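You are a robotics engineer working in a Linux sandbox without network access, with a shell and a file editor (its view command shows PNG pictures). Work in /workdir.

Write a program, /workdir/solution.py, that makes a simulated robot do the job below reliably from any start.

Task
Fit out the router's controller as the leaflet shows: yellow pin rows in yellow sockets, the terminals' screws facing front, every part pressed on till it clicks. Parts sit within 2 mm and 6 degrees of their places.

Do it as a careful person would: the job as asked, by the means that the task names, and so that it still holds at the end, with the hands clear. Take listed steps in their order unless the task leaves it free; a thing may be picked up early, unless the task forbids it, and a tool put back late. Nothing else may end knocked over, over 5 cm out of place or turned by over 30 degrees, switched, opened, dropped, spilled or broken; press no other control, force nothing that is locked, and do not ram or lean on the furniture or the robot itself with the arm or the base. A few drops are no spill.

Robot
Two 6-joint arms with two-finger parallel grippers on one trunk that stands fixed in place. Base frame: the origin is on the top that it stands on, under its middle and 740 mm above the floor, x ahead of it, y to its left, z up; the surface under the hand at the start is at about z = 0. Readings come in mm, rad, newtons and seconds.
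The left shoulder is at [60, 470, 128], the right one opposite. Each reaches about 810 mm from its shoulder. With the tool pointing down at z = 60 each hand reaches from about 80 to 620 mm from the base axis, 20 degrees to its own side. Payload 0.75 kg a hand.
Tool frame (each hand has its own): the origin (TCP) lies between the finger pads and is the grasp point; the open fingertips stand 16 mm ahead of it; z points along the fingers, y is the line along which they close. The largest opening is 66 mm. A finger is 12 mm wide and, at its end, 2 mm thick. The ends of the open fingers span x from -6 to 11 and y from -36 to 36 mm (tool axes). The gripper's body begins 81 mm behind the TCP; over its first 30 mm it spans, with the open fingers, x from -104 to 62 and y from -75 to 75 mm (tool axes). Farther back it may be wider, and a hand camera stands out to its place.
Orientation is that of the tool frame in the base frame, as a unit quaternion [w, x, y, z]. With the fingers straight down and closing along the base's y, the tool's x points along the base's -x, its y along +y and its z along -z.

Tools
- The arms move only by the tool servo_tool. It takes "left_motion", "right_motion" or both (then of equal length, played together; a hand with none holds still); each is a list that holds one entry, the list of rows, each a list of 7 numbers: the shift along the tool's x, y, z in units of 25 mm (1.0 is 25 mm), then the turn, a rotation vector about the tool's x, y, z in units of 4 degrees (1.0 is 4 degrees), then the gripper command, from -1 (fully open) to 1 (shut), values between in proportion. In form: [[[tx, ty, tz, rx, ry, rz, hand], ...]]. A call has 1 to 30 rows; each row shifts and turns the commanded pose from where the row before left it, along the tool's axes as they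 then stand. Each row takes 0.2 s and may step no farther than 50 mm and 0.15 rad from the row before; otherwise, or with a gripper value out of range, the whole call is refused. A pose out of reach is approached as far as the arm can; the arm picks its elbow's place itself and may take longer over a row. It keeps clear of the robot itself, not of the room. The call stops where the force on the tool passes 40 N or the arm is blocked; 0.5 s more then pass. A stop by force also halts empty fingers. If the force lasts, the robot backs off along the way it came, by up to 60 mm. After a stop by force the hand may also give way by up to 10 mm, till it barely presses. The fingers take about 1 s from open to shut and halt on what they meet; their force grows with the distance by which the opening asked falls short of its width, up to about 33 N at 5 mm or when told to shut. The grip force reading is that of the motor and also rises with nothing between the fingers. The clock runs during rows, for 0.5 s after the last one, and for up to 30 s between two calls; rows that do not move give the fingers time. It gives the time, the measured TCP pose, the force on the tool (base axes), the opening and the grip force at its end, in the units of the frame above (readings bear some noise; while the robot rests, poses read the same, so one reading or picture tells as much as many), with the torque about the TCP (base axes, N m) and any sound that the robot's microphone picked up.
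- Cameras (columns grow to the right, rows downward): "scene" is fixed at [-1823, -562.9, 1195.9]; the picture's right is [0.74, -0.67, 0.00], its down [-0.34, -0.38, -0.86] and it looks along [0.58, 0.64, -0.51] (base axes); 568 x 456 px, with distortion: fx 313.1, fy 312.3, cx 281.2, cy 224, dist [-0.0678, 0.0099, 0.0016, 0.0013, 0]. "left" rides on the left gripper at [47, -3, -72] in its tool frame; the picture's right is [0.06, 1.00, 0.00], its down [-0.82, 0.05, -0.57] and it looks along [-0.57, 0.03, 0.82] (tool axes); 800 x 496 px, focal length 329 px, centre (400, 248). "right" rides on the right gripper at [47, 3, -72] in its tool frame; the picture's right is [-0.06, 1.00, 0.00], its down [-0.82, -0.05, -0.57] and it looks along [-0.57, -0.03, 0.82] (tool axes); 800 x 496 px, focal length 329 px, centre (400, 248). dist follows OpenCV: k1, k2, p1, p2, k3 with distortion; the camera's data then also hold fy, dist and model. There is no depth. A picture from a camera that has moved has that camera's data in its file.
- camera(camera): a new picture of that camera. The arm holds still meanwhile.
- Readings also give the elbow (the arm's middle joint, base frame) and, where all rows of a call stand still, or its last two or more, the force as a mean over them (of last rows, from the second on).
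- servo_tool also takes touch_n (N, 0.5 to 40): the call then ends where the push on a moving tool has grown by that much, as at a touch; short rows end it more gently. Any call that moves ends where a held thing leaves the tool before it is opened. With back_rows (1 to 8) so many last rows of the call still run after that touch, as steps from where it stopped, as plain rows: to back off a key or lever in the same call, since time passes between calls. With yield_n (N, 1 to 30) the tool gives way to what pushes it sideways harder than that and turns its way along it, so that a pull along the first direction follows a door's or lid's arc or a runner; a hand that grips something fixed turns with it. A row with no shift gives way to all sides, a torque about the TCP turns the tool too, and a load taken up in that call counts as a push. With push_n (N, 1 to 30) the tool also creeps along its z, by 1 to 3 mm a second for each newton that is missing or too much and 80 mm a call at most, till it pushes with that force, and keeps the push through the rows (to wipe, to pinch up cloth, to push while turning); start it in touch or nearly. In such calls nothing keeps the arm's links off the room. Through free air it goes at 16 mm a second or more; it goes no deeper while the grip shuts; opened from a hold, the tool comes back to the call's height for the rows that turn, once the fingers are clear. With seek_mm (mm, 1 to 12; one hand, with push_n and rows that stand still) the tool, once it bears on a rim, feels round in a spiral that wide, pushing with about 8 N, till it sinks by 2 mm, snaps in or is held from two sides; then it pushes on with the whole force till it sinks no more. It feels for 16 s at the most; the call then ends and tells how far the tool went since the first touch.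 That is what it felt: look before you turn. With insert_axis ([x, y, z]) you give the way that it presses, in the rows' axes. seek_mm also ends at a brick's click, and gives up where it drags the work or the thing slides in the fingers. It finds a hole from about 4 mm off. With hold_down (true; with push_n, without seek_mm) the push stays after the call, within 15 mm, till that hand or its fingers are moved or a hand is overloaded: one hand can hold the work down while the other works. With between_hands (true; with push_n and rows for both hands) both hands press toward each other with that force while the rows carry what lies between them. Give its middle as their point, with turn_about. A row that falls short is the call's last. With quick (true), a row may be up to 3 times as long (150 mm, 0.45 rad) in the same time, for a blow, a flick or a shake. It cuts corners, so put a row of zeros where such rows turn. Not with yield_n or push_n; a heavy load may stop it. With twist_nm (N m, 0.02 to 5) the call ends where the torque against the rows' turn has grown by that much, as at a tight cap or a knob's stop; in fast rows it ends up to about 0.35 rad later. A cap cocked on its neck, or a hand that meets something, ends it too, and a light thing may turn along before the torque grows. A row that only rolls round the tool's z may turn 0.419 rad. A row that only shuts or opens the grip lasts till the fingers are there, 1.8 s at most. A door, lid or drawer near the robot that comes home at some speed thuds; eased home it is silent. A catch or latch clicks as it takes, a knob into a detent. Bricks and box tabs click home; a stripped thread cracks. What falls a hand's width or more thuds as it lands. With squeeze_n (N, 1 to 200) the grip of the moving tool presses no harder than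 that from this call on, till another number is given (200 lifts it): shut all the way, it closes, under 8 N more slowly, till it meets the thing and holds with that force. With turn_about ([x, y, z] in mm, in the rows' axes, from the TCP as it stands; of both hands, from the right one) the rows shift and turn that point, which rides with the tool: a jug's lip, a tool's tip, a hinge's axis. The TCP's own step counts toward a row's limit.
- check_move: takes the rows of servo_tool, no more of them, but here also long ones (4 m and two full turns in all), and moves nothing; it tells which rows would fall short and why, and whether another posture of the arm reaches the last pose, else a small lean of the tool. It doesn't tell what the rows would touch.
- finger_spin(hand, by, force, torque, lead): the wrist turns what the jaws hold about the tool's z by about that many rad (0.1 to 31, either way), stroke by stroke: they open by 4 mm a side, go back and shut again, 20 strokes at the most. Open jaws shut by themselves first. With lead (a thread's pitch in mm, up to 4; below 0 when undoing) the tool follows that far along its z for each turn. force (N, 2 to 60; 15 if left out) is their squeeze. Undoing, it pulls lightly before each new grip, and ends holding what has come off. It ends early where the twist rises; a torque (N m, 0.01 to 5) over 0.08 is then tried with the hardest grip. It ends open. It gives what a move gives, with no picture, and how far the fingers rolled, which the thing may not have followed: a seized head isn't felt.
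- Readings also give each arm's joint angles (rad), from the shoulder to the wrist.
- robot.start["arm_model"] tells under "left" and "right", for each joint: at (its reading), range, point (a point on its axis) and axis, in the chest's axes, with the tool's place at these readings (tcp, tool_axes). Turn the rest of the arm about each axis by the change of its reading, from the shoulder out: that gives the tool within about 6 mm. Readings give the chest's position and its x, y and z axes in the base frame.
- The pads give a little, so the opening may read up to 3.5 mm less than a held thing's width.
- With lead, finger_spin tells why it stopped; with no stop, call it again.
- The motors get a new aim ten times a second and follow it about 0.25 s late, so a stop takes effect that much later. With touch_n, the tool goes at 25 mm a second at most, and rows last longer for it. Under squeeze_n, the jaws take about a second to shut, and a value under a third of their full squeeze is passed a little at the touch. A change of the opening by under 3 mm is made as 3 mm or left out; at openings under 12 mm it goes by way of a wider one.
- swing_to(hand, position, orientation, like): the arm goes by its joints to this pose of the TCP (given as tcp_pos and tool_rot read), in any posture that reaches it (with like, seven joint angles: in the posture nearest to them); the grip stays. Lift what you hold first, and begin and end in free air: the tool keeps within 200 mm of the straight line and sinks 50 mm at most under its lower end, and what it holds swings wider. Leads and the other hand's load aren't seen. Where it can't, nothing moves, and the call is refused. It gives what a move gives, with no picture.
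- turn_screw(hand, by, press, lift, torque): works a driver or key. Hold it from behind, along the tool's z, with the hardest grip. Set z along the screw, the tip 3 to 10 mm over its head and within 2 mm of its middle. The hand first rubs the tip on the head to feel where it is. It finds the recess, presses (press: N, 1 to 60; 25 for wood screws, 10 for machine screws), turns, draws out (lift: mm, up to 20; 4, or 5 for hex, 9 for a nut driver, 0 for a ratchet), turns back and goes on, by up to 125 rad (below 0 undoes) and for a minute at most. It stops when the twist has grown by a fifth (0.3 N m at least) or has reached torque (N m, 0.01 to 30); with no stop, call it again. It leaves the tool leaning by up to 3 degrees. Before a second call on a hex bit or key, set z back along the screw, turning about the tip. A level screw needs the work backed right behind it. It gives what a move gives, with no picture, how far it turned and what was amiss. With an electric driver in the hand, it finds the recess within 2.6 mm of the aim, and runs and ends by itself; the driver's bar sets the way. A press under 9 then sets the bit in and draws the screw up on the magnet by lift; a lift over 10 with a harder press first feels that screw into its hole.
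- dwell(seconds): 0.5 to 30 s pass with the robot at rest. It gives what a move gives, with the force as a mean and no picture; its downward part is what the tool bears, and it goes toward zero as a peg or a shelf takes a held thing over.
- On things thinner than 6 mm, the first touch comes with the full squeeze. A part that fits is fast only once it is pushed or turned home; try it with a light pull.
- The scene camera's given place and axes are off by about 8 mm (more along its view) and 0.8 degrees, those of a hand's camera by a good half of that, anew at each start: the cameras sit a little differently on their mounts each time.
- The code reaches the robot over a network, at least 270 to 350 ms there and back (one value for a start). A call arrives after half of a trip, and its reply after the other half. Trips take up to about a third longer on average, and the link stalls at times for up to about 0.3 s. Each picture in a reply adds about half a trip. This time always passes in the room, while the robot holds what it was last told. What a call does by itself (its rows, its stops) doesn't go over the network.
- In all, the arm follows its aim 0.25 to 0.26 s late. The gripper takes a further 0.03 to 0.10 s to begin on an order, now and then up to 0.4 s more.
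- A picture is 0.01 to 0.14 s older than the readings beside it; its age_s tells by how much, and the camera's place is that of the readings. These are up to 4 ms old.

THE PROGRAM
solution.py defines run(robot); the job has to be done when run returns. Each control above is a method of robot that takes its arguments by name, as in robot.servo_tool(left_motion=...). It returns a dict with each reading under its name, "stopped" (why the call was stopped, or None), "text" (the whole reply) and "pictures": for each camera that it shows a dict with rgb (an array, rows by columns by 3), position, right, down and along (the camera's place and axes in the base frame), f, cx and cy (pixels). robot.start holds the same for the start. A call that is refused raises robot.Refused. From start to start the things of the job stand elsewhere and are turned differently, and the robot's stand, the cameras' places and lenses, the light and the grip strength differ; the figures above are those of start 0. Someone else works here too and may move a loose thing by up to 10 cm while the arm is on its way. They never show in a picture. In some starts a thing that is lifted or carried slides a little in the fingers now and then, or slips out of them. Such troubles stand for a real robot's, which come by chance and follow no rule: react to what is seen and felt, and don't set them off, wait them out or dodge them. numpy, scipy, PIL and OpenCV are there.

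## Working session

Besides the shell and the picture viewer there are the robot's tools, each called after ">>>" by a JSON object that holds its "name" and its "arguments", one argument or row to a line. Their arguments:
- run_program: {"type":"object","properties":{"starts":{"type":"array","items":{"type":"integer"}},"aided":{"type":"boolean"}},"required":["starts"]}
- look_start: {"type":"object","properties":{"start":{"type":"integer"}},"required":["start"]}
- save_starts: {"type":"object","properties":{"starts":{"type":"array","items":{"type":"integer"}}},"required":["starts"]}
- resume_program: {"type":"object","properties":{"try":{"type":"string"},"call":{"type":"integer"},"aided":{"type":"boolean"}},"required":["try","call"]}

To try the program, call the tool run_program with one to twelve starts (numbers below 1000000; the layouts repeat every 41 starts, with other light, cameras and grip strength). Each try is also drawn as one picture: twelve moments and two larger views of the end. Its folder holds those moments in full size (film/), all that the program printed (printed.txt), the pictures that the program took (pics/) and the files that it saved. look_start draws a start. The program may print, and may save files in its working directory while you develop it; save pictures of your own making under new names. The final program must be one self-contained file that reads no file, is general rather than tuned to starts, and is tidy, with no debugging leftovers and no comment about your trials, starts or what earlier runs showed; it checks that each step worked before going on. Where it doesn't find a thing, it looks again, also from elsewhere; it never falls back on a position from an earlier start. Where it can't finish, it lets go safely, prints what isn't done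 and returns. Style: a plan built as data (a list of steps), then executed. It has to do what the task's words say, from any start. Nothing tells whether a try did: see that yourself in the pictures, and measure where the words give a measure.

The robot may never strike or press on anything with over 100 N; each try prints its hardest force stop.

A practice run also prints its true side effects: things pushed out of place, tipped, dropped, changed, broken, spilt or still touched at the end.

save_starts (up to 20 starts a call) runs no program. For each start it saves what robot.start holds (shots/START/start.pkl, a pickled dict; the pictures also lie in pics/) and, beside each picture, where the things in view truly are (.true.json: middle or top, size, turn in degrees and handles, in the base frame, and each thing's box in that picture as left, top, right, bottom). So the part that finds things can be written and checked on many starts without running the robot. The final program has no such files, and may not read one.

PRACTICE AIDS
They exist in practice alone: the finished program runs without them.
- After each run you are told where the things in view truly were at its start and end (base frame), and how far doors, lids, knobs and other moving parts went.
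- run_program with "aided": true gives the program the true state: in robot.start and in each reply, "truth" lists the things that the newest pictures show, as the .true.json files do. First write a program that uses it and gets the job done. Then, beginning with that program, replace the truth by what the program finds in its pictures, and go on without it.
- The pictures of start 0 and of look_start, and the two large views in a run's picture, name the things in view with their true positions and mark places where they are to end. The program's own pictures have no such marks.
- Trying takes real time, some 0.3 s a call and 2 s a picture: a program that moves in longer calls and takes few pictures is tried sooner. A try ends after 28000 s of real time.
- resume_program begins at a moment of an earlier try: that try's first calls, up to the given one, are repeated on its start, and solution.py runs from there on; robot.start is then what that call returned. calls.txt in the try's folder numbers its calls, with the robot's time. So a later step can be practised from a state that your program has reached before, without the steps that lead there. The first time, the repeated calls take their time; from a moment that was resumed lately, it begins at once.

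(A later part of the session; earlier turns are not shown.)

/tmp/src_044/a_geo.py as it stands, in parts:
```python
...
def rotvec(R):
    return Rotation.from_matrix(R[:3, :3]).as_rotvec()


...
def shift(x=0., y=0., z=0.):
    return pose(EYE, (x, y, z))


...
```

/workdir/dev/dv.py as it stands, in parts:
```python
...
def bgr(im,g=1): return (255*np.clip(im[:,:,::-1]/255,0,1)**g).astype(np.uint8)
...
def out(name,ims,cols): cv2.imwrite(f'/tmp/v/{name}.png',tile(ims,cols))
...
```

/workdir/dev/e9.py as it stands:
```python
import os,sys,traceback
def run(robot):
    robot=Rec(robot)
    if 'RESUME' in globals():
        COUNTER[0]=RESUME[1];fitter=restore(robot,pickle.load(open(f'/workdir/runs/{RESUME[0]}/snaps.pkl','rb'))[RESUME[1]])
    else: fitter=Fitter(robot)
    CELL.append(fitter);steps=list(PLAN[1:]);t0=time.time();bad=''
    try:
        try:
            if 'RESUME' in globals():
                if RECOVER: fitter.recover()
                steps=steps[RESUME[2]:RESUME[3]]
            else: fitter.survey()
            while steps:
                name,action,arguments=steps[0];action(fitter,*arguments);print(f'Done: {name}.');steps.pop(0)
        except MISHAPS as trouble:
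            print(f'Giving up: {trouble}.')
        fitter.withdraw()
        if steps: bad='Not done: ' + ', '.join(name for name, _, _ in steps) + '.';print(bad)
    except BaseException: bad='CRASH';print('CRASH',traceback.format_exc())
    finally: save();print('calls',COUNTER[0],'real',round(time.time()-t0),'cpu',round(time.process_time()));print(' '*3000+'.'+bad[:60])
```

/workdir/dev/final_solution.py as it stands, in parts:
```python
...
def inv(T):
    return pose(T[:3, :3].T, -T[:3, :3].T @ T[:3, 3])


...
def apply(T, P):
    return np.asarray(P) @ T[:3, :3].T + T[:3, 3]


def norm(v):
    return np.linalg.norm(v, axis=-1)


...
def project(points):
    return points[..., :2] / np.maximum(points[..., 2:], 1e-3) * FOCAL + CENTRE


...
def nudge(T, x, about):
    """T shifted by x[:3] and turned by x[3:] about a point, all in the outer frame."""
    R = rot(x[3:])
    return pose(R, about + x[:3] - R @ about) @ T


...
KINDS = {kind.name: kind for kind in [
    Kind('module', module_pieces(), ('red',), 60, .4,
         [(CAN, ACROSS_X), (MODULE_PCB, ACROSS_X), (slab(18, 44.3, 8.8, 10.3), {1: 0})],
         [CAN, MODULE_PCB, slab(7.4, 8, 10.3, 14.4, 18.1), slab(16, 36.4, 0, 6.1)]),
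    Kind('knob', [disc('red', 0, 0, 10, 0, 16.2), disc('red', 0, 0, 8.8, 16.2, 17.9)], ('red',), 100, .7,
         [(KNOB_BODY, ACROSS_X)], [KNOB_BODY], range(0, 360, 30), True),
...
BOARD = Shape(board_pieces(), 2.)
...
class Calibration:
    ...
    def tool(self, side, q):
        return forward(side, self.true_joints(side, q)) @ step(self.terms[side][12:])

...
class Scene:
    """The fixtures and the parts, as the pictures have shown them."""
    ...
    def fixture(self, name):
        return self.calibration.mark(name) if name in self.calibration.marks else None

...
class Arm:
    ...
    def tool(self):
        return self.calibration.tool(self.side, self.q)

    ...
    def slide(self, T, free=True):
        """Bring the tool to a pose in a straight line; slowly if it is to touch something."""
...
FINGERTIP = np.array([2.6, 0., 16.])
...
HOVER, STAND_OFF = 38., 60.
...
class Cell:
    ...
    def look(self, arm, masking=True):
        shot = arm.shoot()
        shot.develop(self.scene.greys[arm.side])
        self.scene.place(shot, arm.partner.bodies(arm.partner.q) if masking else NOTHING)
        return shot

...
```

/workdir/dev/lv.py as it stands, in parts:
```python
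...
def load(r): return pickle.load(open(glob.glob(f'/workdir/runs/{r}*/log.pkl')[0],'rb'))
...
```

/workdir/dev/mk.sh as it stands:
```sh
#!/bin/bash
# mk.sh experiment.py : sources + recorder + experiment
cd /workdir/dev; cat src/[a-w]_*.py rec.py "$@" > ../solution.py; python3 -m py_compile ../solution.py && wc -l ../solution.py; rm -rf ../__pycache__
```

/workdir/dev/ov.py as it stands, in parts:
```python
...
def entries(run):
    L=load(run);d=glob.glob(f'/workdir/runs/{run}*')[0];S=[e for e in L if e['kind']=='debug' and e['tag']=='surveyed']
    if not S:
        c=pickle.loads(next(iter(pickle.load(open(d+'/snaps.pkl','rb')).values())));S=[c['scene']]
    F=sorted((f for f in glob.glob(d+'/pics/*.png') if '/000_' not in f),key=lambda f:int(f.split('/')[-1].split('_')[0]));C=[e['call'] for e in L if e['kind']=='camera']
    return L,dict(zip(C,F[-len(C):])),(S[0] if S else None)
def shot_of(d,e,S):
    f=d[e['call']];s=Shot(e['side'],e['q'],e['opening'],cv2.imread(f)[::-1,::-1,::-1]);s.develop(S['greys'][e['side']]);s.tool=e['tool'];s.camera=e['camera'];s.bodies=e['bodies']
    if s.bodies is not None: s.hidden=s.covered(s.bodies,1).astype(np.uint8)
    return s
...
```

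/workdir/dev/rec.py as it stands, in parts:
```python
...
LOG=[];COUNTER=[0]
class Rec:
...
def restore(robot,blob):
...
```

```bash
cd /workdir/dev; cat src/d_models.py; cat ov.py | head -40
```

```text
# ---------------------------------------------------------------- the kit (board frame: x away from the robot, y left)

def board_pieces():
    pieces = [box('board', 0, 0, 123.9, 189.9, 4.4, 10), box('teal', 0, 0, 133.5, 199.4, 0, 4.4),
              box('teal', 0, 0, 59.3, 228, 0, 2.5), box('black', -5, -41, 6.3, 21.1, 10, 18.1),
              box('metal', -5, -74, 11.8, 11.8, 10, 21.5), disc('metal', -5, -74, 4.45, 21.5, 44.9),
              disc('metal', -5, -74, 3, 44.9, 57.6)]
    for y in (46, 0, -46):
        pieces += [box('yellow', 34, y + 6.35, 23, 4.1, 10, 18.1), box('black', 34, y - 6.35, 23, 4.1, 10, 18.1),
                   disc('metal', 34, y, 2.85, 10, 15.9)]
    for side, colour in ((-1, 'yellow'), (1, 'black')):
        pieces += [box(colour, -5 + side * 7.62, 8, 4.1, 40.8, 10, 18.1),
                   box('black', -5, 66 + side * 7.62, 15.3, 4.1, 10, 18.1)]
        for x in (-21, 53):
            pieces += [disc('gold', x, side * 91, 3.9, 10, 41.2), disc('gold', x, side * 91, 2.1, 41.2, 47.1)]
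    for y, long, colour in ((68, 24.35, 'green'), (24, 24.35, 'green'), (-20, 24.35, 'green'), (-66, 18.35, 'orange')):
        pieces.append(box(colour, -55.2, y, 1.8, long, 10, 18.6))
        for side in (-1, 1):
            pieces += [box(colour, -50, y + side * (long / 2 - .9), 12.2, 1.8, 10, 18.6),
                       box(colour, -44.8, y + side * (long / 4 + 1.03), 1.8, long / 2 - 2.06, 10, 18.6)]
    return pieces


def pin_rows(along, spacing, length, top, colours):
    """Two headers with their pins, running along x or y."""
    pieces = []
    for side, colour in zip((1, -1), colours):
        for material, long, wide, z in ((colour, length, 2.55, (6.1, top)), ('pins', length - 1.7, .8, (0, 6.1))):
            pieces.append(box(material, 0, side * spacing, long, wide, *z) if along == 'x'
                          else box(material, side * spacing, 0, wide, long, *z))
    return pieces


def driver_pieces():
    return (pin_rows('x', 6.35, 20.1, 8.6, ('yellow', 'black'))
            + [box('purple', 0, 0, 20.25, 15.3, 8.6, 10.17), box('yellow', 0, 7.1, 20.1, 1.1, 10.17, 10.5),
               box('metal', 0, 0, 14.2, 11.1, 10.17, 13.2), box('shade', 0, 0, 13, 10.9, 13.2, 13.3)]
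            + [box('metal', i * 3.23, 0, 1.28, 11.1, 13.2, 21.96) for i in range(-2, 3)]
            + [box('shade', i * 3.21, 0, 1.34, 10.9, 13.2, 21.85) for i in range(-2, 3)])


def module_pieces():
    return (pin_rows('y', 7.62, 38.1, 8.8, ('black', 'yellow'))
            + [box('red', 0, 0, 17.9, 44.2, 8.8, 10.27), box('yellow', -8.1, 0, 1.8, 38.1, 10.27, 10.95),
               box('metal', 0, -4.4, 13.1, 23.2, 10.27, 15.9), box('metal', 0, 18.1, 7.35, 8, 10.27, 14.4)])


def relay_pieces():
    return pin_rows('x', 7.62, 12.6, 9.3, ('black', 'black')) + [box('blue', 0, 0, 15.7, 19.85, 9.2, 24.05)]


def fuse_pieces():
    return ([box('yellow', 0, 0, 4, 19, 6.6, 16.85), box('yellow', 0, 0, 5.1, 19.1, 16.85, 19)]
            + [box('metal', 0, side * 4.6, .5, 5.3, 0, 6.6) for side in (-1, 1)])


def terminal_pieces(colour, length, screws):
    pieces = [box(colour, 0, 0, 11.85, length, 8.25, 21.85), box(colour, 0, 0, 7.6, length - 2.85, 0, 8.25),
              box(colour, 2.7, 0, 5.4, 2.3, 0, 8.25)]
    for y in screws:
        pieces += [box('black', 0, y, 4.2, 3.2, 21.8, 21.9), box('screw', -5.95, y, .3, 2.7, 13.8, 16.5)]
    return pieces


def cover_pieces():
    pieces = [box('cream', 0, 0, 87.9, 195.9, 0, 3), disc('hole', 0, 0, 16.9, 2.9, 3.05),
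              disc('hole', -21, -74, 5.1, 2.9, 3.05)]
    for side in (-1, 1):
        pieces += [box('cream', side * 21.9, 0, 2.8, 46.6, 3, 14.9), box('cream', 0, side * 21.9, 46.6, 2.8, 3, 14.9)]
        pieces += [disc('hole', x, side * 91, 2.25, 2.9, 3.05) for x in (-37, 37)]
    return pieces


class Kind:
    """One sort of part: its shape, the boxes it may be gripped on (with a cost for each axis) and the boxes it fills.

    It is spotted by a patch of its colours of at least the given area (mm2); vivid is how well its colours
    stand out at best. twins are the turns about its upright axis after which it fits its place as well.
    """

    def __init__(self, name, pieces, colours, area, vivid, pads, hull, twins=(0,), stands=False):
        self.name, self.colours, self.area, self.vivid, self.stands = name, colours, area, vivid, stands
        self.shape = Shape(pieces, max(1.2, np.max([piece[5:] for piece in pieces]) / 33))
        self.pads = [(axis, block(*extents), cost) for extents, costs in pads for axis, cost in costs.items()]
        self.hull = np.array([block(*extents) for extents in hull])
        self.twins = [pose(rz(a)) for a in twins]
        self.foot = self.hull[self.hull[..., 2] < .1]


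def slab(length, width, bottom, top, y=0.):
    return (-length / 2, length / 2), (y - width / 2, y + width / 2), (bottom, top)


def terminal(name, colour, length, screws):
    body = slab(12, length, 8.2, 22)
    return Kind(name, terminal_pieces(colour, length, screws), (colour,), 70, .7, [(body, EITHER)],
                [body, slab(10.8, length - 2.85, 0, 8.2)])


EITHER, ACROSS_X = {0: 0, 1: 0}, {0: 0}
HEATSINK, DRIVER_PCB = slab(14.2, 11.1, 10.2, 22), slab(20.3, 15.3, 6.1, 10.2)
CAN, MODULE_PCB = slab(13.1, 23.2, 10.3, 16, -4.4), slab(18, 44.3, 6.1, 10.3)
RELAY_BODY, FUSE_BODY, COLLAR = slab(15.6, 19.7, 9.2, 24), slab(5.1, 19.1, 6.6, 19), slab(46.6, 46.6, 3, 15)
FAN_BODY, KNOB_BODY = slab(40, 40, 0, 28), slab(20, 20, 0, 18)
KINDS = {kind.name: kind for kind in [
    Kind('module', module_pieces(), ('red',), 60, .4,
         [(CAN, ACROSS_X), (MODULE_PCB, ACROSS_X), (slab(18, 44.3, 8.8, 10.3), {1: 0})],
         [CAN, MODULE_PCB, slab(7.4, 8, 10.3, 14.4, 18.1), slab(16, 36.4, 0, 6.1)]),
    Kind('knob', [disc('red', 0, 0, 10, 0, 16.2), disc('red', 0, 0, 8.8, 16.2, 17.9)], ('red',), 100, .7,
         [(KNOB_BODY, ACROSS_X)], [KNOB_BODY], range(0, 360, 30), True),
    Kind('relay', relay_pieces(), ('blue',), 90, .6, [(RELAY_BODY, EITHER)],
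         [RELAY_BODY, slab(12.6, 17.8, 0, 9.2)], (0, 180)),
    terminal('motor terminal', 'green', 22.7, (-7.58, -2.53, 2.53, 7.58)),
    terminal('power terminal', 'orange', 16.9, (-3.53, 3.53)),
    Kind('fuse', fuse_pieces(), ('yellow',), 90, .6, [(FUSE_BODY, EITHER)], [FUSE_BODY, slab(1, 14.5, 0, 6.6)], (0, 180)),
    Kind('driver', driver_pieces(), ('purple', 'yellow', 'gold'), 25, .3, [(HEATSINK, {0: 1.2, 1: 0}), (DRIVER_PCB, EITHER)],
         [HEATSINK, DRIVER_PCB, slab(18.6, 13.5, 0, 6.1)]),
    Kind('fan', [box('black', 0, 0, 39.7, 39.7, 0, 27.7), disc('cream', 0, 0, 7.7, 27.6, 27.8)], ('black',), 500, .4,
         [(FAN_BODY, EITHER)], [FAN_BODY], (0, 90, 180, 270), True),
    Kind('cover', cover_pieces(), ('cream',), 3000, .45, [(COLLAR, EITHER)], [COLLAR, slab(88, 196, 0, 3)], stands=True),
]}

BOARD = Shape(board_pieces(), 2.)
MAT = Shape([box('mat', 0, 0, 170, 190, 0, 10), box('black', 0, -63, 7, 22, 10, 17)], 4.)
SHEET = Shape([box('cream', 0, 0, 1, 420, 0, 297)], 8.)
SHEET_LEAN = pose(ry(27))


class Seat:
    """Where a part's origin is on the board when it is pressed home, and how far above that it first touches."""

    def __init__(self, kind, x, y, z, entry):
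        self.kind, self.T, self.entry = KINDS[kind], shift(x, y, z), entry


SEATS = [*(Seat('driver', 34, y, 12, 6.5) for y in (46, 0, -46)),
         Seat('module', -5, 8, 12, 6.5), Seat('relay', -5, 66, 12, 6.5), Seat('fuse', -5, -41, 11.5, 7),
         *(Seat('motor terminal', -50, y, 10.7, 8.2) for y in (68, 24, -20)), Seat('power terminal', -50, -66, 10.7, 8.2),
         Seat('cover', 16, 0, 41.2, 6), Seat('fan', 16, 0, 44.2, 12), Seat('knob', -5, -74, 46, 12)]
# ov.py run sel... : overlays of debug entries. sel = call number or tag[:name]
from dv import *
def entries(run):
    L=load(run);d=glob.glob(f'/workdir/runs/{run}*')[0];S=[e for e in L if e['kind']=='debug' and e['tag']=='surveyed']
    if not S:
        c=pickle.loads(next(iter(pickle.load(open(d+'/snaps.pkl','rb')).values())));S=[c['scene']]
    F=sorted((f for f in glob.glob(d+'/pics/*.png') if '/000_' not in f),key=lambda f:int(f.split('/')[-1].split('_')[0]));C=[e['call'] for e in L if e['kind']=='camera']
    return L,dict(zip(C,F[-len(C):])),(S[0] if S else None)
def shot_of(d,e,S):
    f=d[e['call']];s=Shot(e['side'],e['q'],e['opening'],cv2.imread(f)[::-1,::-1,::-1]);s.develop(S['greys'][e['side']]);s.tool=e['tool'];s.camera=e['camera'];s.bodies=e['bodies']
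    if s.bodies is not None: s.hidden=s.covered(s.bodies,1).astype(np.uint8)
    return s
if __name__=='__main__':
    L,d,S=entries(sys.argv[1]);mode=sys.argv[2];ims=[];D=[e for e in L if e['kind']=='debug' and 'camera' in e]
    for sel in sys.argv[3:]:
        t,*n=sel.split(':');E=[e for e in D if (str(e['call'])==t or e['tag']==t) and (not n or n[0] in e.get('name','board'))]
        for call in sorted({e['call'] for e in E}):
            es=[e for e in E if e['call']==call];s=shot_of(d,es[0],S);items=[(KINDS[e['name']].shape if 'name' in e else ASSEMBLY if e.get('covered') else BOARD,e['T']) for e in es if 'T' in e];txt=f"{call} {es[0]['tag']} {es[0].get('trust',0):.2f}"
            if mode[0]=='c':
                items=items[::-1];txt=f"{call} {es[-1]['tag']} {es[-1].get('trust',0):.2f}";n=int(mode[1:] or 260);p=project(apply(inv(s.camera)@items[0][1],items[0][0].points));r=np.ptp(p,axis=0).max()/2+18
                ims.append(cv2.resize(draw(s.image,items,s.camera,n/2/r,crop=r,blockers=Solids(s.bodies),txt=txt),(n,n),interpolation=cv2.INTER_AREA))
            elif not items: ims.append(cv2.resize(bgr(s.image,.8),None,fx=float(mode),fy=float(mode)))
            else: ims.append(draw(s.image,items,s.camera,float(mode),blockers=Solids(s.bodies),crop=False,txt=txt))
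    out('o',ims,min(len(ims),1560//int(mode[1:] or 260) if mode[0]=='c' else max(1,int(2/float(mode)))))
```

```bash
cd /workdir/dev; cat src/j_planner.py
```

```text
# ---------------------------------------------------------------- grasps

FINGERTIP = np.array([2.6, 0., 16.])


class Grasp:
    """A way to hold a part: the tool's pose in the part's frame, the width held, and how unsteady the hold is."""

    def __init__(self, T, width, cost=0.):
        self.T, self.width, self.cost = T, round(width, 1), cost

    def hand(self, *spares):
        return apply(self.T, np.concatenate([hand_corners(self.width + spares[0])]
                                            + [finger_corners(self.width + spare) for spare in spares[1:]]))


@functools.lru_cache(None)
def grasps(kind):
    """All ways in which the fingertips can lie on one of a part's pads."""
    found, hull, grid = [], Solids(kind.hull), np.linspace(-.95, .95, 20)
    angles = range(-30, 31, 15) if kind.stands else range(-180, 180, 15)
    for axis, pad, cost in kind.pads:
        middle, half, along = pad.mean(0), np.ptp(pad, axis=0) / 2, EYE[1 - axis]
        face = middle + half * (grid[:, None, None] * along + grid[:, None] * UP).reshape(-1, 3)
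        for angle, across in itertools.product(np.radians(angles), (EYE[axis], -EYE[axis])):
            ahead = along * np.sin(angle) - UP * np.cos(angle)
            R = np.array([np.cross(across, ahead), across, ahead]).T
            wide, width, deep = half @ np.abs(R) * [1, 2, 1]
            for depth, aside in itertools.product((3.3, 4.6, 6.5, 9, 12), (0,) if kind.stands else (0, -3.5, 3.5, -7, 7)):
                if depth > 2 * deep + 3 or abs(aside) > max(wide - 2, 0):
                    continue
                T = pose(R, middle + R @ ([aside, 0, depth - deep] - FINGERTIP))
                x, _, z = (FINGERTIP - apply(inv(T), face)).T
                touched = (z > 1.5) & (np.abs(x) < 4.7 + .28 * z)
                area = touched.mean() * 4 * half[2] * (half @ along)
                if area > 9 and Solids(apply(T, finger_corners(width + 1, front=17))).clearance(hull, 1) > 0:
                    found.append(Grasp(T, width, cost + 28 / area + .05 * abs(face[touched].mean(0) @ along)))
    spins = kind.twins[:len(kind.twins) // 2] if kind.shape.round[0] else kind.twins[:1]
    return [Grasp(spin @ grasp.T, grasp.width, grasp.cost) for spin in spins for grasp in found]


# ---------------------------------------------------------------- planning

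EASY_LOW = np.array([-2.9, -1.7, .58, -2.9, .22, -2.92])
EASY_HIGH = np.array([2.9, 1.16, 2.85, 2.9, 2.1, 2.92])
ROBOT = Solids(STAND)
OTHER = {'left': 'right', 'right': 'left'}
HOVER, STAND_OFF = 38., 60.
MEETING_TURNS = [rz(a) @ ry(tilt) @ rz(roll - a) @ DOWN for tilt in (0, 22, 45, 68, 90)
                 for a in range(0, 360 if tilt else 1, 30) for roll in range(0, 360, 20)]
SHOVES = [(0, 8, 1), (90, 0, 0), (180, 8, .3), (270, 0, 0)]  # the hand's turn to the way, the opening and the cost
CANTS = (-33, -20, 0, 20, 33)
MEETING_PLACES = [((x, y, z), cost) for x, z, cost in ((210, 175, 0), (280, 175, 0), (160, 175, .7), (190, 250, .7))
                  for y in (-90, 0, 90)]


def strain(q):
    """How near the joints are to their ends; infinite beyond them."""
    room = -np.ones(1) if q is None else np.minimum(q - EASY_LOW, EASY_HIGH - q)
    return np.inf if room.min() < 0 else float((np.maximum(1 - room / .3, 0) ** 2).sum())


def shortfall(value, wanted):
    return max(1 - value / wanted, 0) ** 2


def home(side):
    return pose(DOWN, (280, np.sign(SHOULDER[side][1]) * 390, 270))


class Option:
    """One arm's grasp of a part at some place, the opening to come and go with, and what speaks against it.

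    approach is the tool's pose in the part's frame before the fingers shut; seat and twin tell where the part goes.
    """

    def __init__(self, cost, side, grasp, opening):
        self.cost, self.side, self.grasp, self.opening = cost, side, grasp, opening
        self.approach, self.seat, self.twin = grasp.T, None, None


def cheapest_first(options):
    return sorted(filter(None, options), key=lambda option: option.cost)


class Planner:
    """Works out grasps, hand-overs, views and routes that keep clear of everything known."""

    def __init__(self, scene, arms):
        self.scene, self.arms, self.calibration = scene, arms, scene.calibration

    def room(self, *without, arm=None):
        held = [arm.part for arm in self.arms.values()]
        bodies = [STAND, self.scene.surroundings(), self.scene.obstacles(*without, *held)]
        if arm:
            bodies.append(arm.partner.bodies(arm.partner.q))
        return Solids(np.concatenate(bodies))

    def reach(self, side, *poses):
        return max(strain(self.calibration.joints(side, T)) for T in poses)

    def option(self, side, place, grasp, room, slack=0.):
        """How well a hand can be on a part that rests at this place, if it can."""
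        T = place @ grasp.T
        if T[2, 2] > -.76 or strain(inverse(side, T @ shift(z=-10))) > 9 and norm(T[:3, 3] - SHOULDER[side]) > 720:
            return None
        cost = grasp.cost + 4 * (1 + T[2, 2]) + self.reach(side, T, T @ shift(z=-HOVER), shift(z=HOVER) @ T)
        if cost == np.inf:
            return None
        cost += max(norm(T[:2, 3] - SHOULDER[side][:2]) - 540, 0) / 100
        body = Solids(apply(T, hand_corners(grasp.width + 8)[2:])).clearance(room, 15)
        tips = Solids([apply(T, finger_corners(grasp.width + spare)) for spare in (0, 4.5)]).clearance(room, 2)
        if body < 2 - slack or tips < .2 - slack:
            return None
        openings = []
        for spare, penalty in ((14, 0), (8.5, .35), (4.5, 1.2)):
            opening = min(grasp.width + spare, WIDEST)
            beside = Solids(apply(T, finger_corners(opening, front=13.5))).clearance(room, 3)
            openings.append((penalty + 2.5 * shortfall(beside, 2.7), opening))
            if beside > 2.5:
                break
        penalty, opening = min(openings)
        penalty += 4 * shortfall(Solids(apply(T, HAND_BODY)).clearance(ROBOT, 40), 40)
        return Option(cost + penalty + shortfall(body, 15) + .4 * shortfall(tips, 2), side, grasp, opening)

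    def picks(self, side, part, place, slack):
        """The ways to take a part from a place; one that leans may be taken askew, as the fingers will right it."""
        room, options = self.room(part), []
        for grasp in grasps(part.kind):
            slope = np.degrees(np.arcsin(np.clip((place @ grasp.T)[2, 1], -1, 1)))
            for skew in {0, np.clip(slope, -18, 18) * (8 < abs(slope) < 58)}:
                approach = grasp.T @ shift(z=13) @ pose(rx(skew)) @ shift(z=-13)
                option = self.option(side, place @ approach @ inv(grasp.T), grasp, room, slack)
                if option:
                    option.approach = approach
                    option.cost += abs(skew) / 14 + part.doubt(side, grasp)
                    options.append(option)
        return cheapest_first(options)

    def seating(self, side, grasp, seats, room, slack=0.):
        """The best of the seats for a part held in this way, if any can be reached."""
        options = []
        for seat in seats:
            for twin in seat.kind.twins:
                option = self.option(side, self.scene.fixture('board') @ seat.T @ twin, grasp, room, slack)
                if option:
                    option.seat, option.twin = seat, twin
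                    option.cost += 10 * (1 + grasp.T[2, 2])
                    options.append(option)
        return min(options, key=lambda option: option.cost, default=None)

    def tamping(self, part, spot):
        """The best way to set the fingertips on a spot of a part's top."""
        width, room = {'cover': 42, 'fan': 24}.get(part.kind.name, 0), self.room(part)
        above = np.r_[spot + [0, .52 * width], 100]
        top = np.r_[spot, 100 - part.kind.shape.cast(above, np.array([[1e-4, 1e-4, -1]]))[0][0]]
        tips = [Grasp(pose(rz(a) @ ry(tilt) @ DOWN, top) @ shift(*-FINGERTIP), width)
                for a in range(0, 360, 90) for tilt in (0, -15, 15)]
        options = cheapest_first(self.option(side, part.T, grasp, room, 2) for side in self.arms for grasp in tips)
        if not options:
            raise Trouble(f'the top of the {part.kind.name} cannot be reached')
        return options[0]

    def shoving(self, part):
        """How to push a part to where it can be gripped: an option with the fingers behind it, and the way."""
        room, floor, choices = self.room(part), self.scene.ground(part.centre), []
        place = shift(z=floor - part.hull[..., 2].min()) @ part.T
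        hull = apply(place, part.kind.hull)
        for angle, length in itertools.product(range(0, 360, 45), (25, 50, 80)):
            way = rz(angle) @ [length, 0, 0]
            if Solids(np.concatenate([hull + t * way + UP for t in (.25, .5, .75, 1)])).clearance(room) < 0:
                continue
            picks = cheapest_first(pick for side in self.arms for pick in self.picks(side, part, shift(*way) @ place, 0))
            for (yaw, width, cost), tilt, cant in itertools.product(SHOVES, (-20, 0, 20), CANTS) if picks else ():
                T = pose(rz(angle) @ ry(tilt) @ rx(cant) @ rz(yaw) @ DOWN, part.centre) @ shift(*-FINGERTIP)
                T = shift(z=floor + .6 - apply(T, finger_corners(width + 4.5))[..., 2].min()) @ T
                while Solids(apply(T, finger_corners(width))).clearance(Solids(hull), 3) < 2.5:
                    T = shift(*-unit(way)) @ T
                grasp = Grasp(inv(place) @ T, width, cost + (tilt + 2 * abs(cant)) / 20)
                for side in self.arms:
                    option = self.option(side, place, grasp, room)
                    if option and all(self.option(side, shift(*t * way) @ place, grasp, room) for t in (.5, 1)):
                        remote = norm(part.centre + way - [260, 0, 0]) / 30
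                        choices.append((picks[0].cost + option.cost + part.doubt(side, grasp) + remote, option, way))
        if not choices:
            raise Trouble(f'there is no way to take hold of the {part.kind.name}')
        return min(choices, key=lambda choice: choice[0])[1:]

    def seatings(self, side, part, seats):
        room = self.room(part)
        options = [self.seating(side, grasp, seats, room) for grasp in grasps(part.kind) if grasp.T[2, 2] < -.76]
        for option in filter(None, options):
            option.cost += part.doubt(side, option.grasp)
        return cheapest_first(options)

    def blocker(self, seats, held=None):
        """A loose part that is in the way of these seats, if there is one."""
        above = Solids([apply(self.scene.fixture('board') @ shift(z=z) @ seat.T, seat.kind.hull)
                        for seat in seats for z in (0, 15)])
        near = [(Solids(part.hull).clearance(above, 60), part) for part in self.scene.loose()
                if part.trust > .3 and part is not held]
        distance, part = min(near, key=lambda pair: pair[0], default=(60, None))
        ways = (self.seatings(side, Part(seats[0].kind), seats) for side in self.arms)
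        return part if distance < 8 or (distance < 60 and not any(ways)) else None

    @staticmethod
    def crossing(giver, taker):
        """The cost of two hands holding one part at once, and the opening that the second comes with."""
        if giver.T[:3, 2] @ taker.T[:3, 2] > .4:
            return np.inf, None
        first, choices = Solids(giver.hand(2, 9)), []
        for spare, penalty in ((14, 0), (9, .35)):
            hand = taker.hand(spare, 2)
            fingers = Solids(hand).clearance(first, 4)
            if fingers > .8:
                body = Solids(hand[4:-2]).clearance(first, 20)
                choices.append((penalty + 2.5 * shortfall(fingers, 4) + shortfall(body, 20), taker.width + spare))
            if not .8 < fingers < 3:
                break
        return min(choices, default=(np.inf, None))

    def best_pair(self, firsts, seconds, tries=2500):
        """The cheapest pair of a giver's and a taker's option, with the taker's opening for the hand-over."""
        best = (np.inf, None, None, None)
        pairs = [(a.cost + b.cost, a, b) for a in firsts for b in seconds if a.grasp.T[:3, 2] @ b.grasp.T[:3, 2] < .4]
        for cost, a, b in sorted(pairs, key=lambda pair: pair[0])[:tries]:
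            if cost > best[0] - .15:
                break
            extra, opening = self.crossing(a.grasp, b.grasp)
            if cost + extra < best[0]:
                best = cost + extra, a, b, opening
        return best

    def from_table(self, part, place, seats):
        """The best way to pick a part up, counting what has to follow: its cost and the option."""
        ways, room = [], self.room(part)
        sunk = self.scene.ground(apply(place, part.kind.shape.middle)) - apply(place, part.kind.hull)[..., 2].min()
        place = shift(z=np.clip(sunk, 0, 6)) @ place
        for slack in (0, 1.2, 2.4):
            picks = {side: self.picks(side, part, place, slack) for side in self.arms}
            if any(picks.values()):
                break
        for side, options in picks.items():
            for pick in options:
                if ways and pick.cost + pick.grasp.cost > min(way[0] for way in ways):
                    break
                seating = self.seating(side, pick.grasp, seats, room) if pick.grasp.T[2, 2] < -.76 else None
                ways.append((pick.cost + (seating.cost if seating else 12 + pick.cost), pick))
        for side, options in picks.items():
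            if options and not part.kind.stands and min(way[0] for way in ways) > 6:
                cost, pick, _, _ = self.best_pair(options, self.seatings(OTHER[side], part, seats))
                ways.append((cost + 3, pick))
        return min(ways, key=lambda way: way[0], default=(np.inf, None))

    def free_spots(self, part):
        """Level places with room around them, those that both hands reach well first."""
        room, spots = self.room(), []
        size = part.kind.shape.radius + 3
        for x, y in itertools.product(range(90, 460, 30), range(-360, 361, 30)):
            corners = block((x - size, x + size), (y - size, y + size), (0, 1))
            level = self.scene.ground(corners[0])
            if all(self.scene.ground(corner) == level for corner in corners[:4]):
                near = np.maximum(room.low - [x, y, 0], [x, y, 0] - room.high)[room.high[:, 2] > level + 1, :2]
                spare = norm(np.maximum(near, 0)).min() - size
                if spare > 0 and norm(self.scene.fixture('board')[:2, 3] - [x, y]) > 120:
                    spots.append((6 * shortfall(spare, 50) + np.hypot((x - 240) / 200, y / 130), (x, y, level)))
        return [spot for _, spot in sorted(spots)]

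    def depot(self, arm, grasp):
        """Where and how to lay a held part down so that it is easy to take from there: its pose, and the option."""
        part, room, choices = arm.part, self.room(), []
        middle, seats = part.kind.shape.middle, self.scene.open_seats(part.kind)
        turns = [*(STANDING[::6] if part.kind.stands else FLAT[::3]),
                 *(rz(a) @ DOWN @ grasp.T[:3, :3].T for a in range(0, 360, 90))]
        for rank, spot in enumerate(self.free_spots(part)):
            for R in turns:
                points = (part.kind.hull.reshape(-1, 3) - middle) @ R.T
                lowest = points[:, 2].min()
                fall = max(lowest - 1 - ((apply(grasp.T, finger_corners(grasp.width + 4.5)) - middle) @ R[2]).min(), 0)
                place = pose(R, np.add(spot, (fall - lowest) * UP) - R @ middle)
                option = self.option(arm.side, place, grasp, room, 1.5) if fall < 20 else None
                if option:
                    footing = np.ptp(points[points[:, 2] < lowest + 2.5, :2] @ R[:2], axis=0)
                    option.cost += .1 * rank + 12 * (np.sort(footing)[1] < -.6 * lowest) + 2 * (R[2, 2] < .9) + 3 * fall
                    choices.append((place, option))
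            if choices and rank > 2:
                break
        best, back = [], None if choices else self.option(arm.side, part.found_at, grasp, room, 3)
        if back:
            return part.found_at, back
        for place, option in sorted(choices, key=lambda choice: choice[1].cost):
            if len(best) < 6 and all(gap(place, other)[1] > 40 for _, other, _ in best):
                best.append((option.cost + min(self.from_table(part, place, seats)[0], 40), place, option))
        if not best:
            raise Trouble(f'there is no room to lay the {part.kind.name} down')
        return min(best, key=lambda choice: choice[0])[1:]

    def meeting(self, giver, taker, grasp):
        """Where to hold a part so that the other hand can take it with this grasp: the giver's readings."""
        between, choices = inv(grasp.T) @ inv(giver.hold), []
        for R, (place, penalty) in itertools.product(MEETING_TURNS, MEETING_PLACES):
            T = pose(R, place)
            given = T @ between
            if given[2, 2] < .3 and given[1, 2] * SHOULDER[giver.side][1] < 150:
                qs = inverse(taker.side, T), inverse(giver.side, given)
                cost = penalty + sum(map(strain, qs))
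                if cost < np.inf:
                    choices.append((cost + .5 * R[2, 2] + sum(.1 * q[3] ** 2 + .03 * q[5] ** 2 + .5 * shortfall(q[4], .9)
                                                              for q in qs), T, given))
        room = self.room()
        for _, T, given in sorted(choices, key=lambda choice: choice[0]):
            if (self.reach(taker.side, T, T @ shift(z=-STAND_OFF)) < 1.5
                    and self.reach(giver.side, given, given @ shift(z=-STAND_OFF)) < 1.5):
                qs = self.calibration.joints(giver.side, given), self.calibration.joints(taker.side, T)
                a, b = giver.bodies(qs[0]), taker.bodies(qs[1])
                if (min(Solids(a).clearance(room), Solids(b).clearance(room)) > 24
                        and min(Solids(a[:1]).clearance(Solids(b)), Solids(b[:1]).clearance(Solids(a))) > 24):
                    return qs[0]
        raise Trouble('the hands cannot meet')

    def view(self, centre, distances, earlier, part=None, holder=None):
        """An arm and its readings for a clear, slanting look at a place, unlike the earlier directions.

        A part that is held is looked at by the other arm, from low down and across the holder's line of sight.
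        """
        choices, arms, tilts = [], self.arms.values(), (-25, -10, 5, 20, 35)
        room = screen = self.room(part)
        if holder:
            arms, tilts = [holder.partner], (20, 30, 40)
            now = holder.bodies(holder.q)
            screen = Solids(np.concatenate([room.corners, now[:1], now[3:-len(part.kind.hull)]]))
            room = Solids(np.concatenate([room.corners, now + 15 * UP, now - 25 * UP, now - HOVER * holder.tool[:3, 2]]))
        points = centre + (CORNERS * [40, 40, 0] if part is None else
                           .35 * np.ptp(part.kind.shape.points, axis=0) * CORNERS @ part.T[:3, :3].T)
        for arm, yaw, tilt, distance in itertools.product(arms, range(-180, 180, 20), tilts, distances):
            R, mount = rz(yaw) @ ry(-tilt) @ DOWN, self.scene.mounts[arm.side]
            line = R @ ry(-28) @ UP
            T = pose(R, centre - distance * line - R @ mount[:3, 3])
            q = self.calibration.joints(arm.side, T)
            if strain(q) < np.inf:
                cost = strain(q) + abs(tilt - 7) / 25 + .15 * np.abs(q - arm.q).sum()
                cost += norm(T[:2, 3] - SHOULDER[arm.side][:2]) / 400
                cost += sum(2 * shortfall(norm(line - other), .7) for other in earlier)
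                cost += distance / (100 if holder else 15)
                if holder:
                    cost += 6 * (1 - abs(line @ holder.tool[:3, 1]))
                elif part and 'terminal' in part.kind.name:
                    cost += 1.5 * (1 - abs(line @ part.T[:3, 0]))
                choices.append((cost + 4 * screen.hide((T @ mount)[:3, 3], points).mean(), arm, q, line))
        for _, arm, q, line in sorted(choices, key=lambda choice: choice[0]):
            bodies = Solids(arm.bodies(q, WIDEST))
            if bodies.clearance(room) > 16 and bodies.clearance(ROBOT, 40) > 30:
                return arm, q, line
        raise Trouble('there is no clear view')

    def route(self, arm, goal):
        """Joint readings to go through, one after the other, so as to keep clear of everything."""
        room = self.room(arm=arm)
        ends = [(self.calibration.tool(arm.side, q), Solids(arm.bodies(q)).clearance(room)) for q in (arm.q, goal)]

        def around(T):
            moves = [shift(z=45) @ T, T @ shift(z=-60), shift(z=110) @ T,
                     shift(*(70 * unit(home(arm.side)[:3, 3] - T[:3, 3]) + 50 * UP)) @ T]
            return [q for q in (self.calibration.joints(arm.side, T) for T in moves) if strain(q) < np.inf]

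        @functools.lru_cache(None)
        def clear(i, j):
            for q in np.linspace(nodes[i], nodes[j], 3 + int(np.abs(nodes[i] - nodes[j]) @ [30, 30, 22, 12, 12, 7]))[1:]:
                at = self.calibration.tool(arm.side, q)
                need = min([20] + [had - 2.5 + .25 * max(gap(T, at)[0] - 4, 0) for T, had in ends])
                if Solids(arm.bodies(q)).clearance(room, 21) < need:
                    return False
            return True

        leaving, coming = around(ends[0][0]), around(ends[1][0])
        hubs = [np.r_[inverse(arm.side, shift(x, -np.sign(SHOULDER[arm.side][1]) * y) @ home(arm.side))[:5], roll]
                for x, y in ((0, 0), (-50, 170)) for roll in ((arm.q[5] + goal[5]) / 2, arm.q[5], goal[5])]
        nodes, first = [arm.q, goal, *leaving, *hubs, *coming], np.cumsum([2, len(leaving), len(hubs), len(coming)])
        stages = [[()] + [(i,) for i in range(a, b)] for a, b in zip(first, first[1:])]
        paths = [(0, *a, *b, *c, 1) for a, b, c in itertools.product(*stages)]
        paths.sort(key=lambda path: sum(.4 + np.abs(nodes[i] - nodes[j]).max() for i, j in zip(path, path[1:])))
        for path in paths:
            if all(clear(i, j) for i, j in zip(path, path[1:])):
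                return [nodes[i] for i in path[1:]]
        trees, chance = ({0: (0,)}, {1: (1,)}), np.random.default_rng(len(nodes))
        for turn in range(1200):
            tree, other = trees[turn % 2], trees[1 - turn % 2]
            i = chance.choice(list(tree))
            nodes.append(nodes[i] + chance.normal(0, [1, .7, 1, 1.5, 1.5, 1.5]) * chance.choice([.04, .12, .3]))
            new = len(nodes) - 1
            if strain(nodes[new]) < np.inf and clear(i, new):
                tree[new] = tree[i] + (new,)
                j = min(other, key=lambda j: norm(nodes[j] - nodes[new]))
                if clear(new, j):
                    path = tree[new] + other[j][::-1]
                    return [nodes[i] for i in (path[::-1] if turn % 2 else path)[1:]]
        raise Trouble(f'the {arm.side} arm has no clear way')
```

```bash
cd /workdir/dev; export OMP_NUM_THREADS=1 OPENBLAS_NUM_THREADS=1; ./mk.sh e9.py >/dev/null; cat > t117.py <<'E'
from ov import *
ims=[]
for run,call in (('038_start64',28),('056_start1056',28)):
    L,d,S=entries(run)
    e=[e for e in L if e['kind']=='debug' and e['tag']=='close_in'][1]
    c=pickle.loads(pickle.load(open(f'/workdir/runs/{run}/snaps.pkl','rb'))[e['call']]);
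    sc=Scene();sc.calibration.terms=c['terms'];sc.calibration.marks=c['marks'];B=sc.fixture('board')
    T=inv(B)@e['T'];k=KINDS[e['name']];print(run,T.round(2),B[:3,3])
    tr=[t for t in [x for x in L if x.get('call')==e['call'] and 'o' in x][0]['o']['truth'] if norm(np.array(t['centre'])-apply(e['T'],k.shape.middle))<15];print(tr[0]['centre'],apply(e['T'],k.shape.middle))
    im=np.full((700,700,3),255,np.uint8);c0=apply(T,k.shape.middle)
    P=lambda p:np.int32(np.c_[350-(p[:,1]-c0[1])*10,350-(p[:,0]-c0[0])*10])
    for b in BOARD.corners[3:]: cv2.fillConvexPoly(im,cv2.convexHull(P(b)),(180,180,180))
    for b in apply(T,k.shape.corners):
        cv2.polylines(im,[cv2.convexHull(P(b))],True,(0,0,255) if b[:,2].min()<18 else (0,180,0),1)
    ims.append(im)
    s=shot_of(d,e,S);p=project(apply(inv(s.camera)@e['T'],k.shape.points));r=np.ptp(p,axis=0).max()/2+30;m=p.mean(0).astype(int);r=int(r)
    ims.append(cv2.resize(bgr(s.image,.8)[m[1]-r:m[1]+r,m[0]-r:m[0]+r],(700,700),interpolation=cv2.INTER_CUBIC))
out('o',ims,2)
E
python3 t117.py
```

```text
038_start64 [[ 0.94  0.02 -0.33 16.16]
 [ 0.34 -0.01  0.94 26.58]
 [ 0.01 -1.   -0.02 21.67]
 [ 0.    0.    0.    1.  ]] [314.02 -48.41   0.  ]
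[329.0, -13.0, 20.0] [326.51 -11.48  21.48]
056_start1056 [[ 0.38 -0.92 -0.   16.86]
 [ 0.92  0.38  0.   43.17]
 [-0.   -0.    1.   13.02]
 [ 0.    0.    0.    1.  ]] [267.79 -98.83   0.  ]
[284.0, -58.0, 19.0] [284.41 -55.59  20.97]
```

View /tmp/v/o.png

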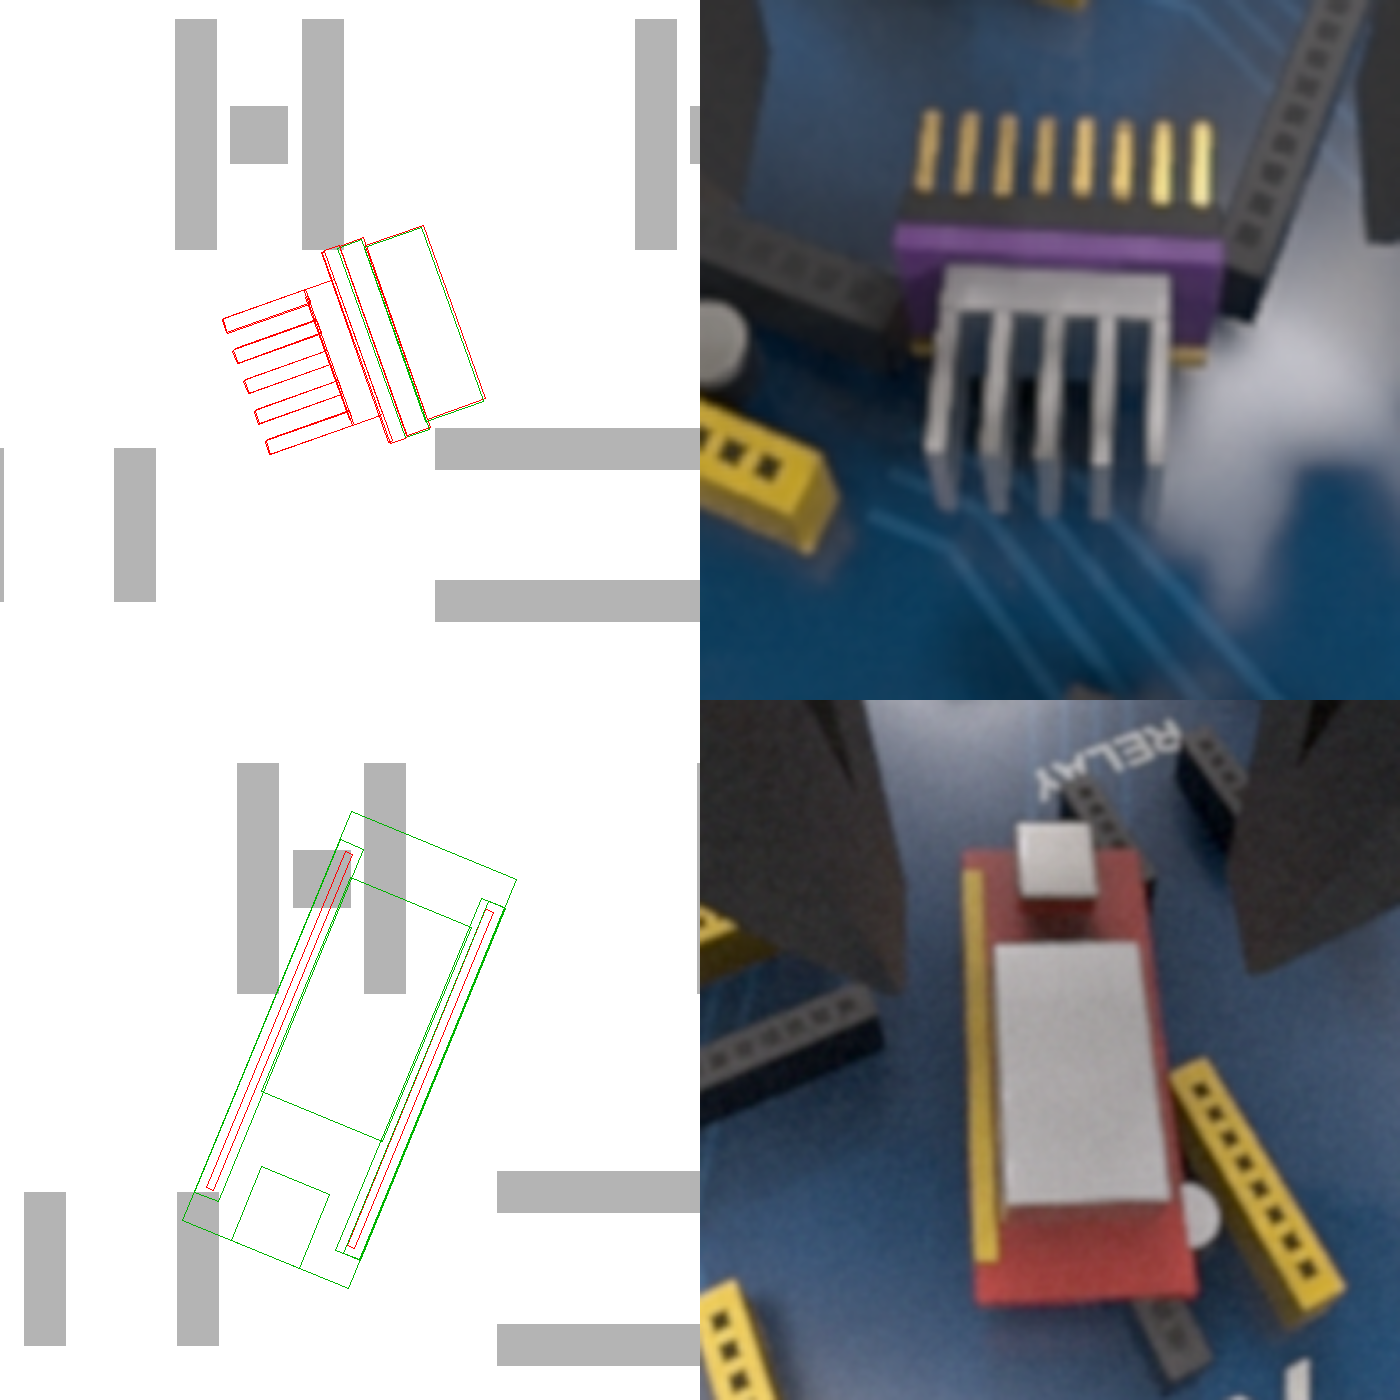

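```bash
cd /workdir/dev; cat src/a_geo.py | sed -n 1,75p; cat > e11.py <<'E'
import os,sys,traceback
def run(robot):
    robot=Rec(robot);COUNTER[0]=RESUME[1];f=restore(robot,pickle.load(open(f'/workdir/runs/{RESUME[0]}/snaps.pkl','rb'))[RESUME[1]])
    arm=next(a for a in f.arms.values() if a.part);part=arm.part;c=part.centre;base=arm.tool
    def tell(t):
        o=[e for e in LOG if 'o' in e][-1]['o'];tr=[(x['centre'],x['yaw'],x.get('tilt')) for x in o.get('truth',[]) if norm(np.array(x['centre'])[:2]-c[:2])<20]
        print(t,'tool',np.round(np.r_[(arm.tool[:3,3]-base[:3,3]),np.degrees(rotvec(inv(base)@arm.tool))],1).tolist(),'F',o.get(arm.side+'_force'),'op',arm.opening,tr,(o.get('stopped') or '')[:70],flush=True)
    f.look(arm);tell('start')
    try:
        for lift,turn in MOVES:
            arm.slide(shift(z=lift)@nudge(base,np.r_[0,0,0,base[:3,:3]@np.radians(turn)],apply(base,FINGERTIP)),free=False);tell(f'{lift} {turn}')
        arm.slide(shift(z=HOVER)@base);tell('up')
    except Trouble as t: tell(str(t))
    f.look(arm);print(' '*3000)
E
cat > /tmp/resume.py <<'E'
RESUME=('038_start64',37)
MOVES=[(4,(0,0,15)),(6,(0,0,-15)),(8,(0,0,25)),(10,(0,0,-25)),(12,(0,0,0))]
E
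./mk.sh /tmp/resume.py e11.py
```

```text
import functools
import itertools

import cv2
import numpy as np
from scipy.spatial.transform import Rotation

# ---------------------------------------------------------------- geometry (mm, rad)

EYE = np.eye(3)
UP = np.array([0., 0., 1.])
DOWN = np.diag([-1., 1., -1.])


def rot(v):
    return cv2.Rodrigues(np.asarray(v, float))[0]


def rotvec(R):
    return Rotation.from_matrix(R[:3, :3]).as_rotvec()


def rx(deg):
    return rot([np.radians(deg), 0, 0])


def ry(deg):
    return rot([0, np.radians(deg), 0])


def rz(deg):
    return rot([0, 0, np.radians(deg)])


def pose(R=EYE, p=(0, 0, 0)):
    T = np.eye(4)
    T[:3, :3] = R[:3, :3]
    T[:3, 3] = p
    return T


def shift(x=0., y=0., z=0.):
    return pose(EYE, (x, y, z))


def inv(T):
    return pose(T[:3, :3].T, -T[:3, :3].T @ T[:3, 3])


def step(x):
    return pose(rot(x[3:6]), x[:3])


def unstep(T):
    return np.r_[T[:3, 3], rotvec(T)]


def apply(T, P):
    return np.asarray(P) @ T[:3, :3].T + T[:3, 3]


def norm(v):
    return np.linalg.norm(v, axis=-1)


def unit(v):
    return v / np.maximum(norm(v), 1e-9)[..., None]


def gap(A, B):
    """Distance (mm) and angle (degrees) between two poses."""
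    return norm(A[:3, 3] - B[:3, 3]), np.degrees(norm(rotvec(A[:3, :3].T @ B[:3, :3])))


def blend(A, B, t):
2410 ../solution.py
```

>>> {"name": "resume_program", "arguments": {
  "try": "038_start64",
  "call": 37,
  "aided": true
}}

```text
start 64: the program ran to its end; ended at 145 s after 7 calls; force stops 0; side effects: none; picture: runs/060_start64/film.png
truly, at the start (base frame, mm): stepper driver middle [414.0, -104.0, 11.0], turned -122.0 degrees; stepper driver middle [329.0, -13.0, 20.0], turned -152.0 degrees; stepper driver middle [444.0, 274.0, 11.0], turned -32.0 degrees; relay middle [409.0, -49.0, 8.0], turned 9.0 degrees; motor terminal middle [368.0, 215.0, 21.0], turned -88.0 degrees; motor terminal middle [333.0, 222.0, 21.0], turned -82.0 degrees; motor terminal middle [365.0, 131.0, 21.0], turned -120.0 degrees; power terminal middle [268.0, 123.0, 16.0], turned 89.0 degrees; cover middle [332.0, -331.0, 8.0], turned 13.0 degrees; fan middle [240.0, -221.0, 14.0], turned -84.0 degrees; speed knob middle [368.0, -214.0, 9.0], turned 121.0 degrees; controller leaflet middle [602.0, -97.0, 133.0], turned -93.0 degrees
truly, at the end (base frame, mm): stepper driver middle [330.0, -16.0, 21.0], turned -56.0 degrees; relay middle [409.0, -49.0, 8.0], turned 9.0 degrees; cover middle [332.0, -331.0, 8.0], turned 13.0 degrees; fan middle [240.0, -221.0, 14.0], turned -84.0 degrees; speed knob middle [368.0, -214.0, 9.0], turned 121.0 degrees; controller leaflet middle [602.0, -97.0, 133.0], turned -93.0 degrees; rest button middle [275.0, -608.0, 21.0], turned -90.0 degrees; stop pin middle [330.0, -608.0, 26.0], turned -90.0 degrees; rest button middle [275.0, -660.0, 21.0], turned -90.0 degrees; stop pin middle [330.0, -660.0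, 26.0], turned -90.0 degrees; heel post middle [385.0, -690.0, 31.0], turned -90.0 degrees; rest button middle [275.0, -712.0, 21.0], turned -90.0 degrees; stop pin middle [330.0, -712.0, 26.0], turned -90.0 degrees
```

```bash
cd /workdir/runs; cut -c1-250 $(ls -d 0*/ | tail -1)printed.txt | head -20
```

```text
start tool [-0.3, 0.7, 0.2, -0.1, -0.1, -0.1] F None op 19.6 [([329.0, -13.0, 20.0], -151.0, 90)] 
4 (0, 0, 15) tool [-0.3, 1.1, 0.0, 0.0, 0.5, 13.7] F [-9.9, 18.1, 0.4] op 20.0 [([329.0, -13.0, 20.0], -91.0, 89)] 
6 (0, 0, -15) tool [-1.2, 1.9, 1.2, 0.0, 0.8, -14.7] F [-1.9, 1.1, -8.5] op 19.7 [([329.0, -14.0, 20.0], -69.0, 88)] 
8 (0, 0, 25) tool [-0.7, 3.8, 1.7, 0.6, 1.1, 22.5] F [0.0, 1.8, -4.6] op 21.1 [([329.0, -14.0, 20.0], -74.0, 85)] 
10 (0, 0, -25) tool [-2.3, 4.4, 3.2, -0.2, 1.5, -23.2] F [-5.6, 9.2, -12.2] op 14.4 [([329.0, -15.0, 21.0], -54.0, 71)] 
the left arm was held up tool [0.3, -1.8, 19.3, -0.1, -0.6, 0.4] F [0.8, -2.0, -0.6] op 0.0 [([330.0, -16.0, 21.0], -56.0, 62)] stopped in row 7 (left hand): the held thing left the tool; the comman
                                                                                                                                                                                                                                                          
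```

```bash
cd /workdir/dev; sed -i 's|for lift,turn in MOVES:|for lift,aside,turn in MOVES:|; s|arm.slide(shift(z=lift)@nudge|arm.slide(shift(*lift*UP+base[:3,:2]@aside)@nudge|; s|{lift} {turn}|{lift} {aside} {turn}|' e11.py
cat > /tmp/resume.py <<'E'
RESUME=('038_start64',37)
Z=(0,0,0)
MOVES=[(5,(10,0),Z),(5,(-10,0),Z),(8,(15,0),Z),(8,(-15,0),Z),(10,(20,0),Z),(10,(-20,0),Z),(12,(20,0),Z),(12,(-20,0),Z),(12,(0,0),Z)]
E
./mk.sh /tmp/resume.py e11.py
```

```text
2411 ../solution.py
```

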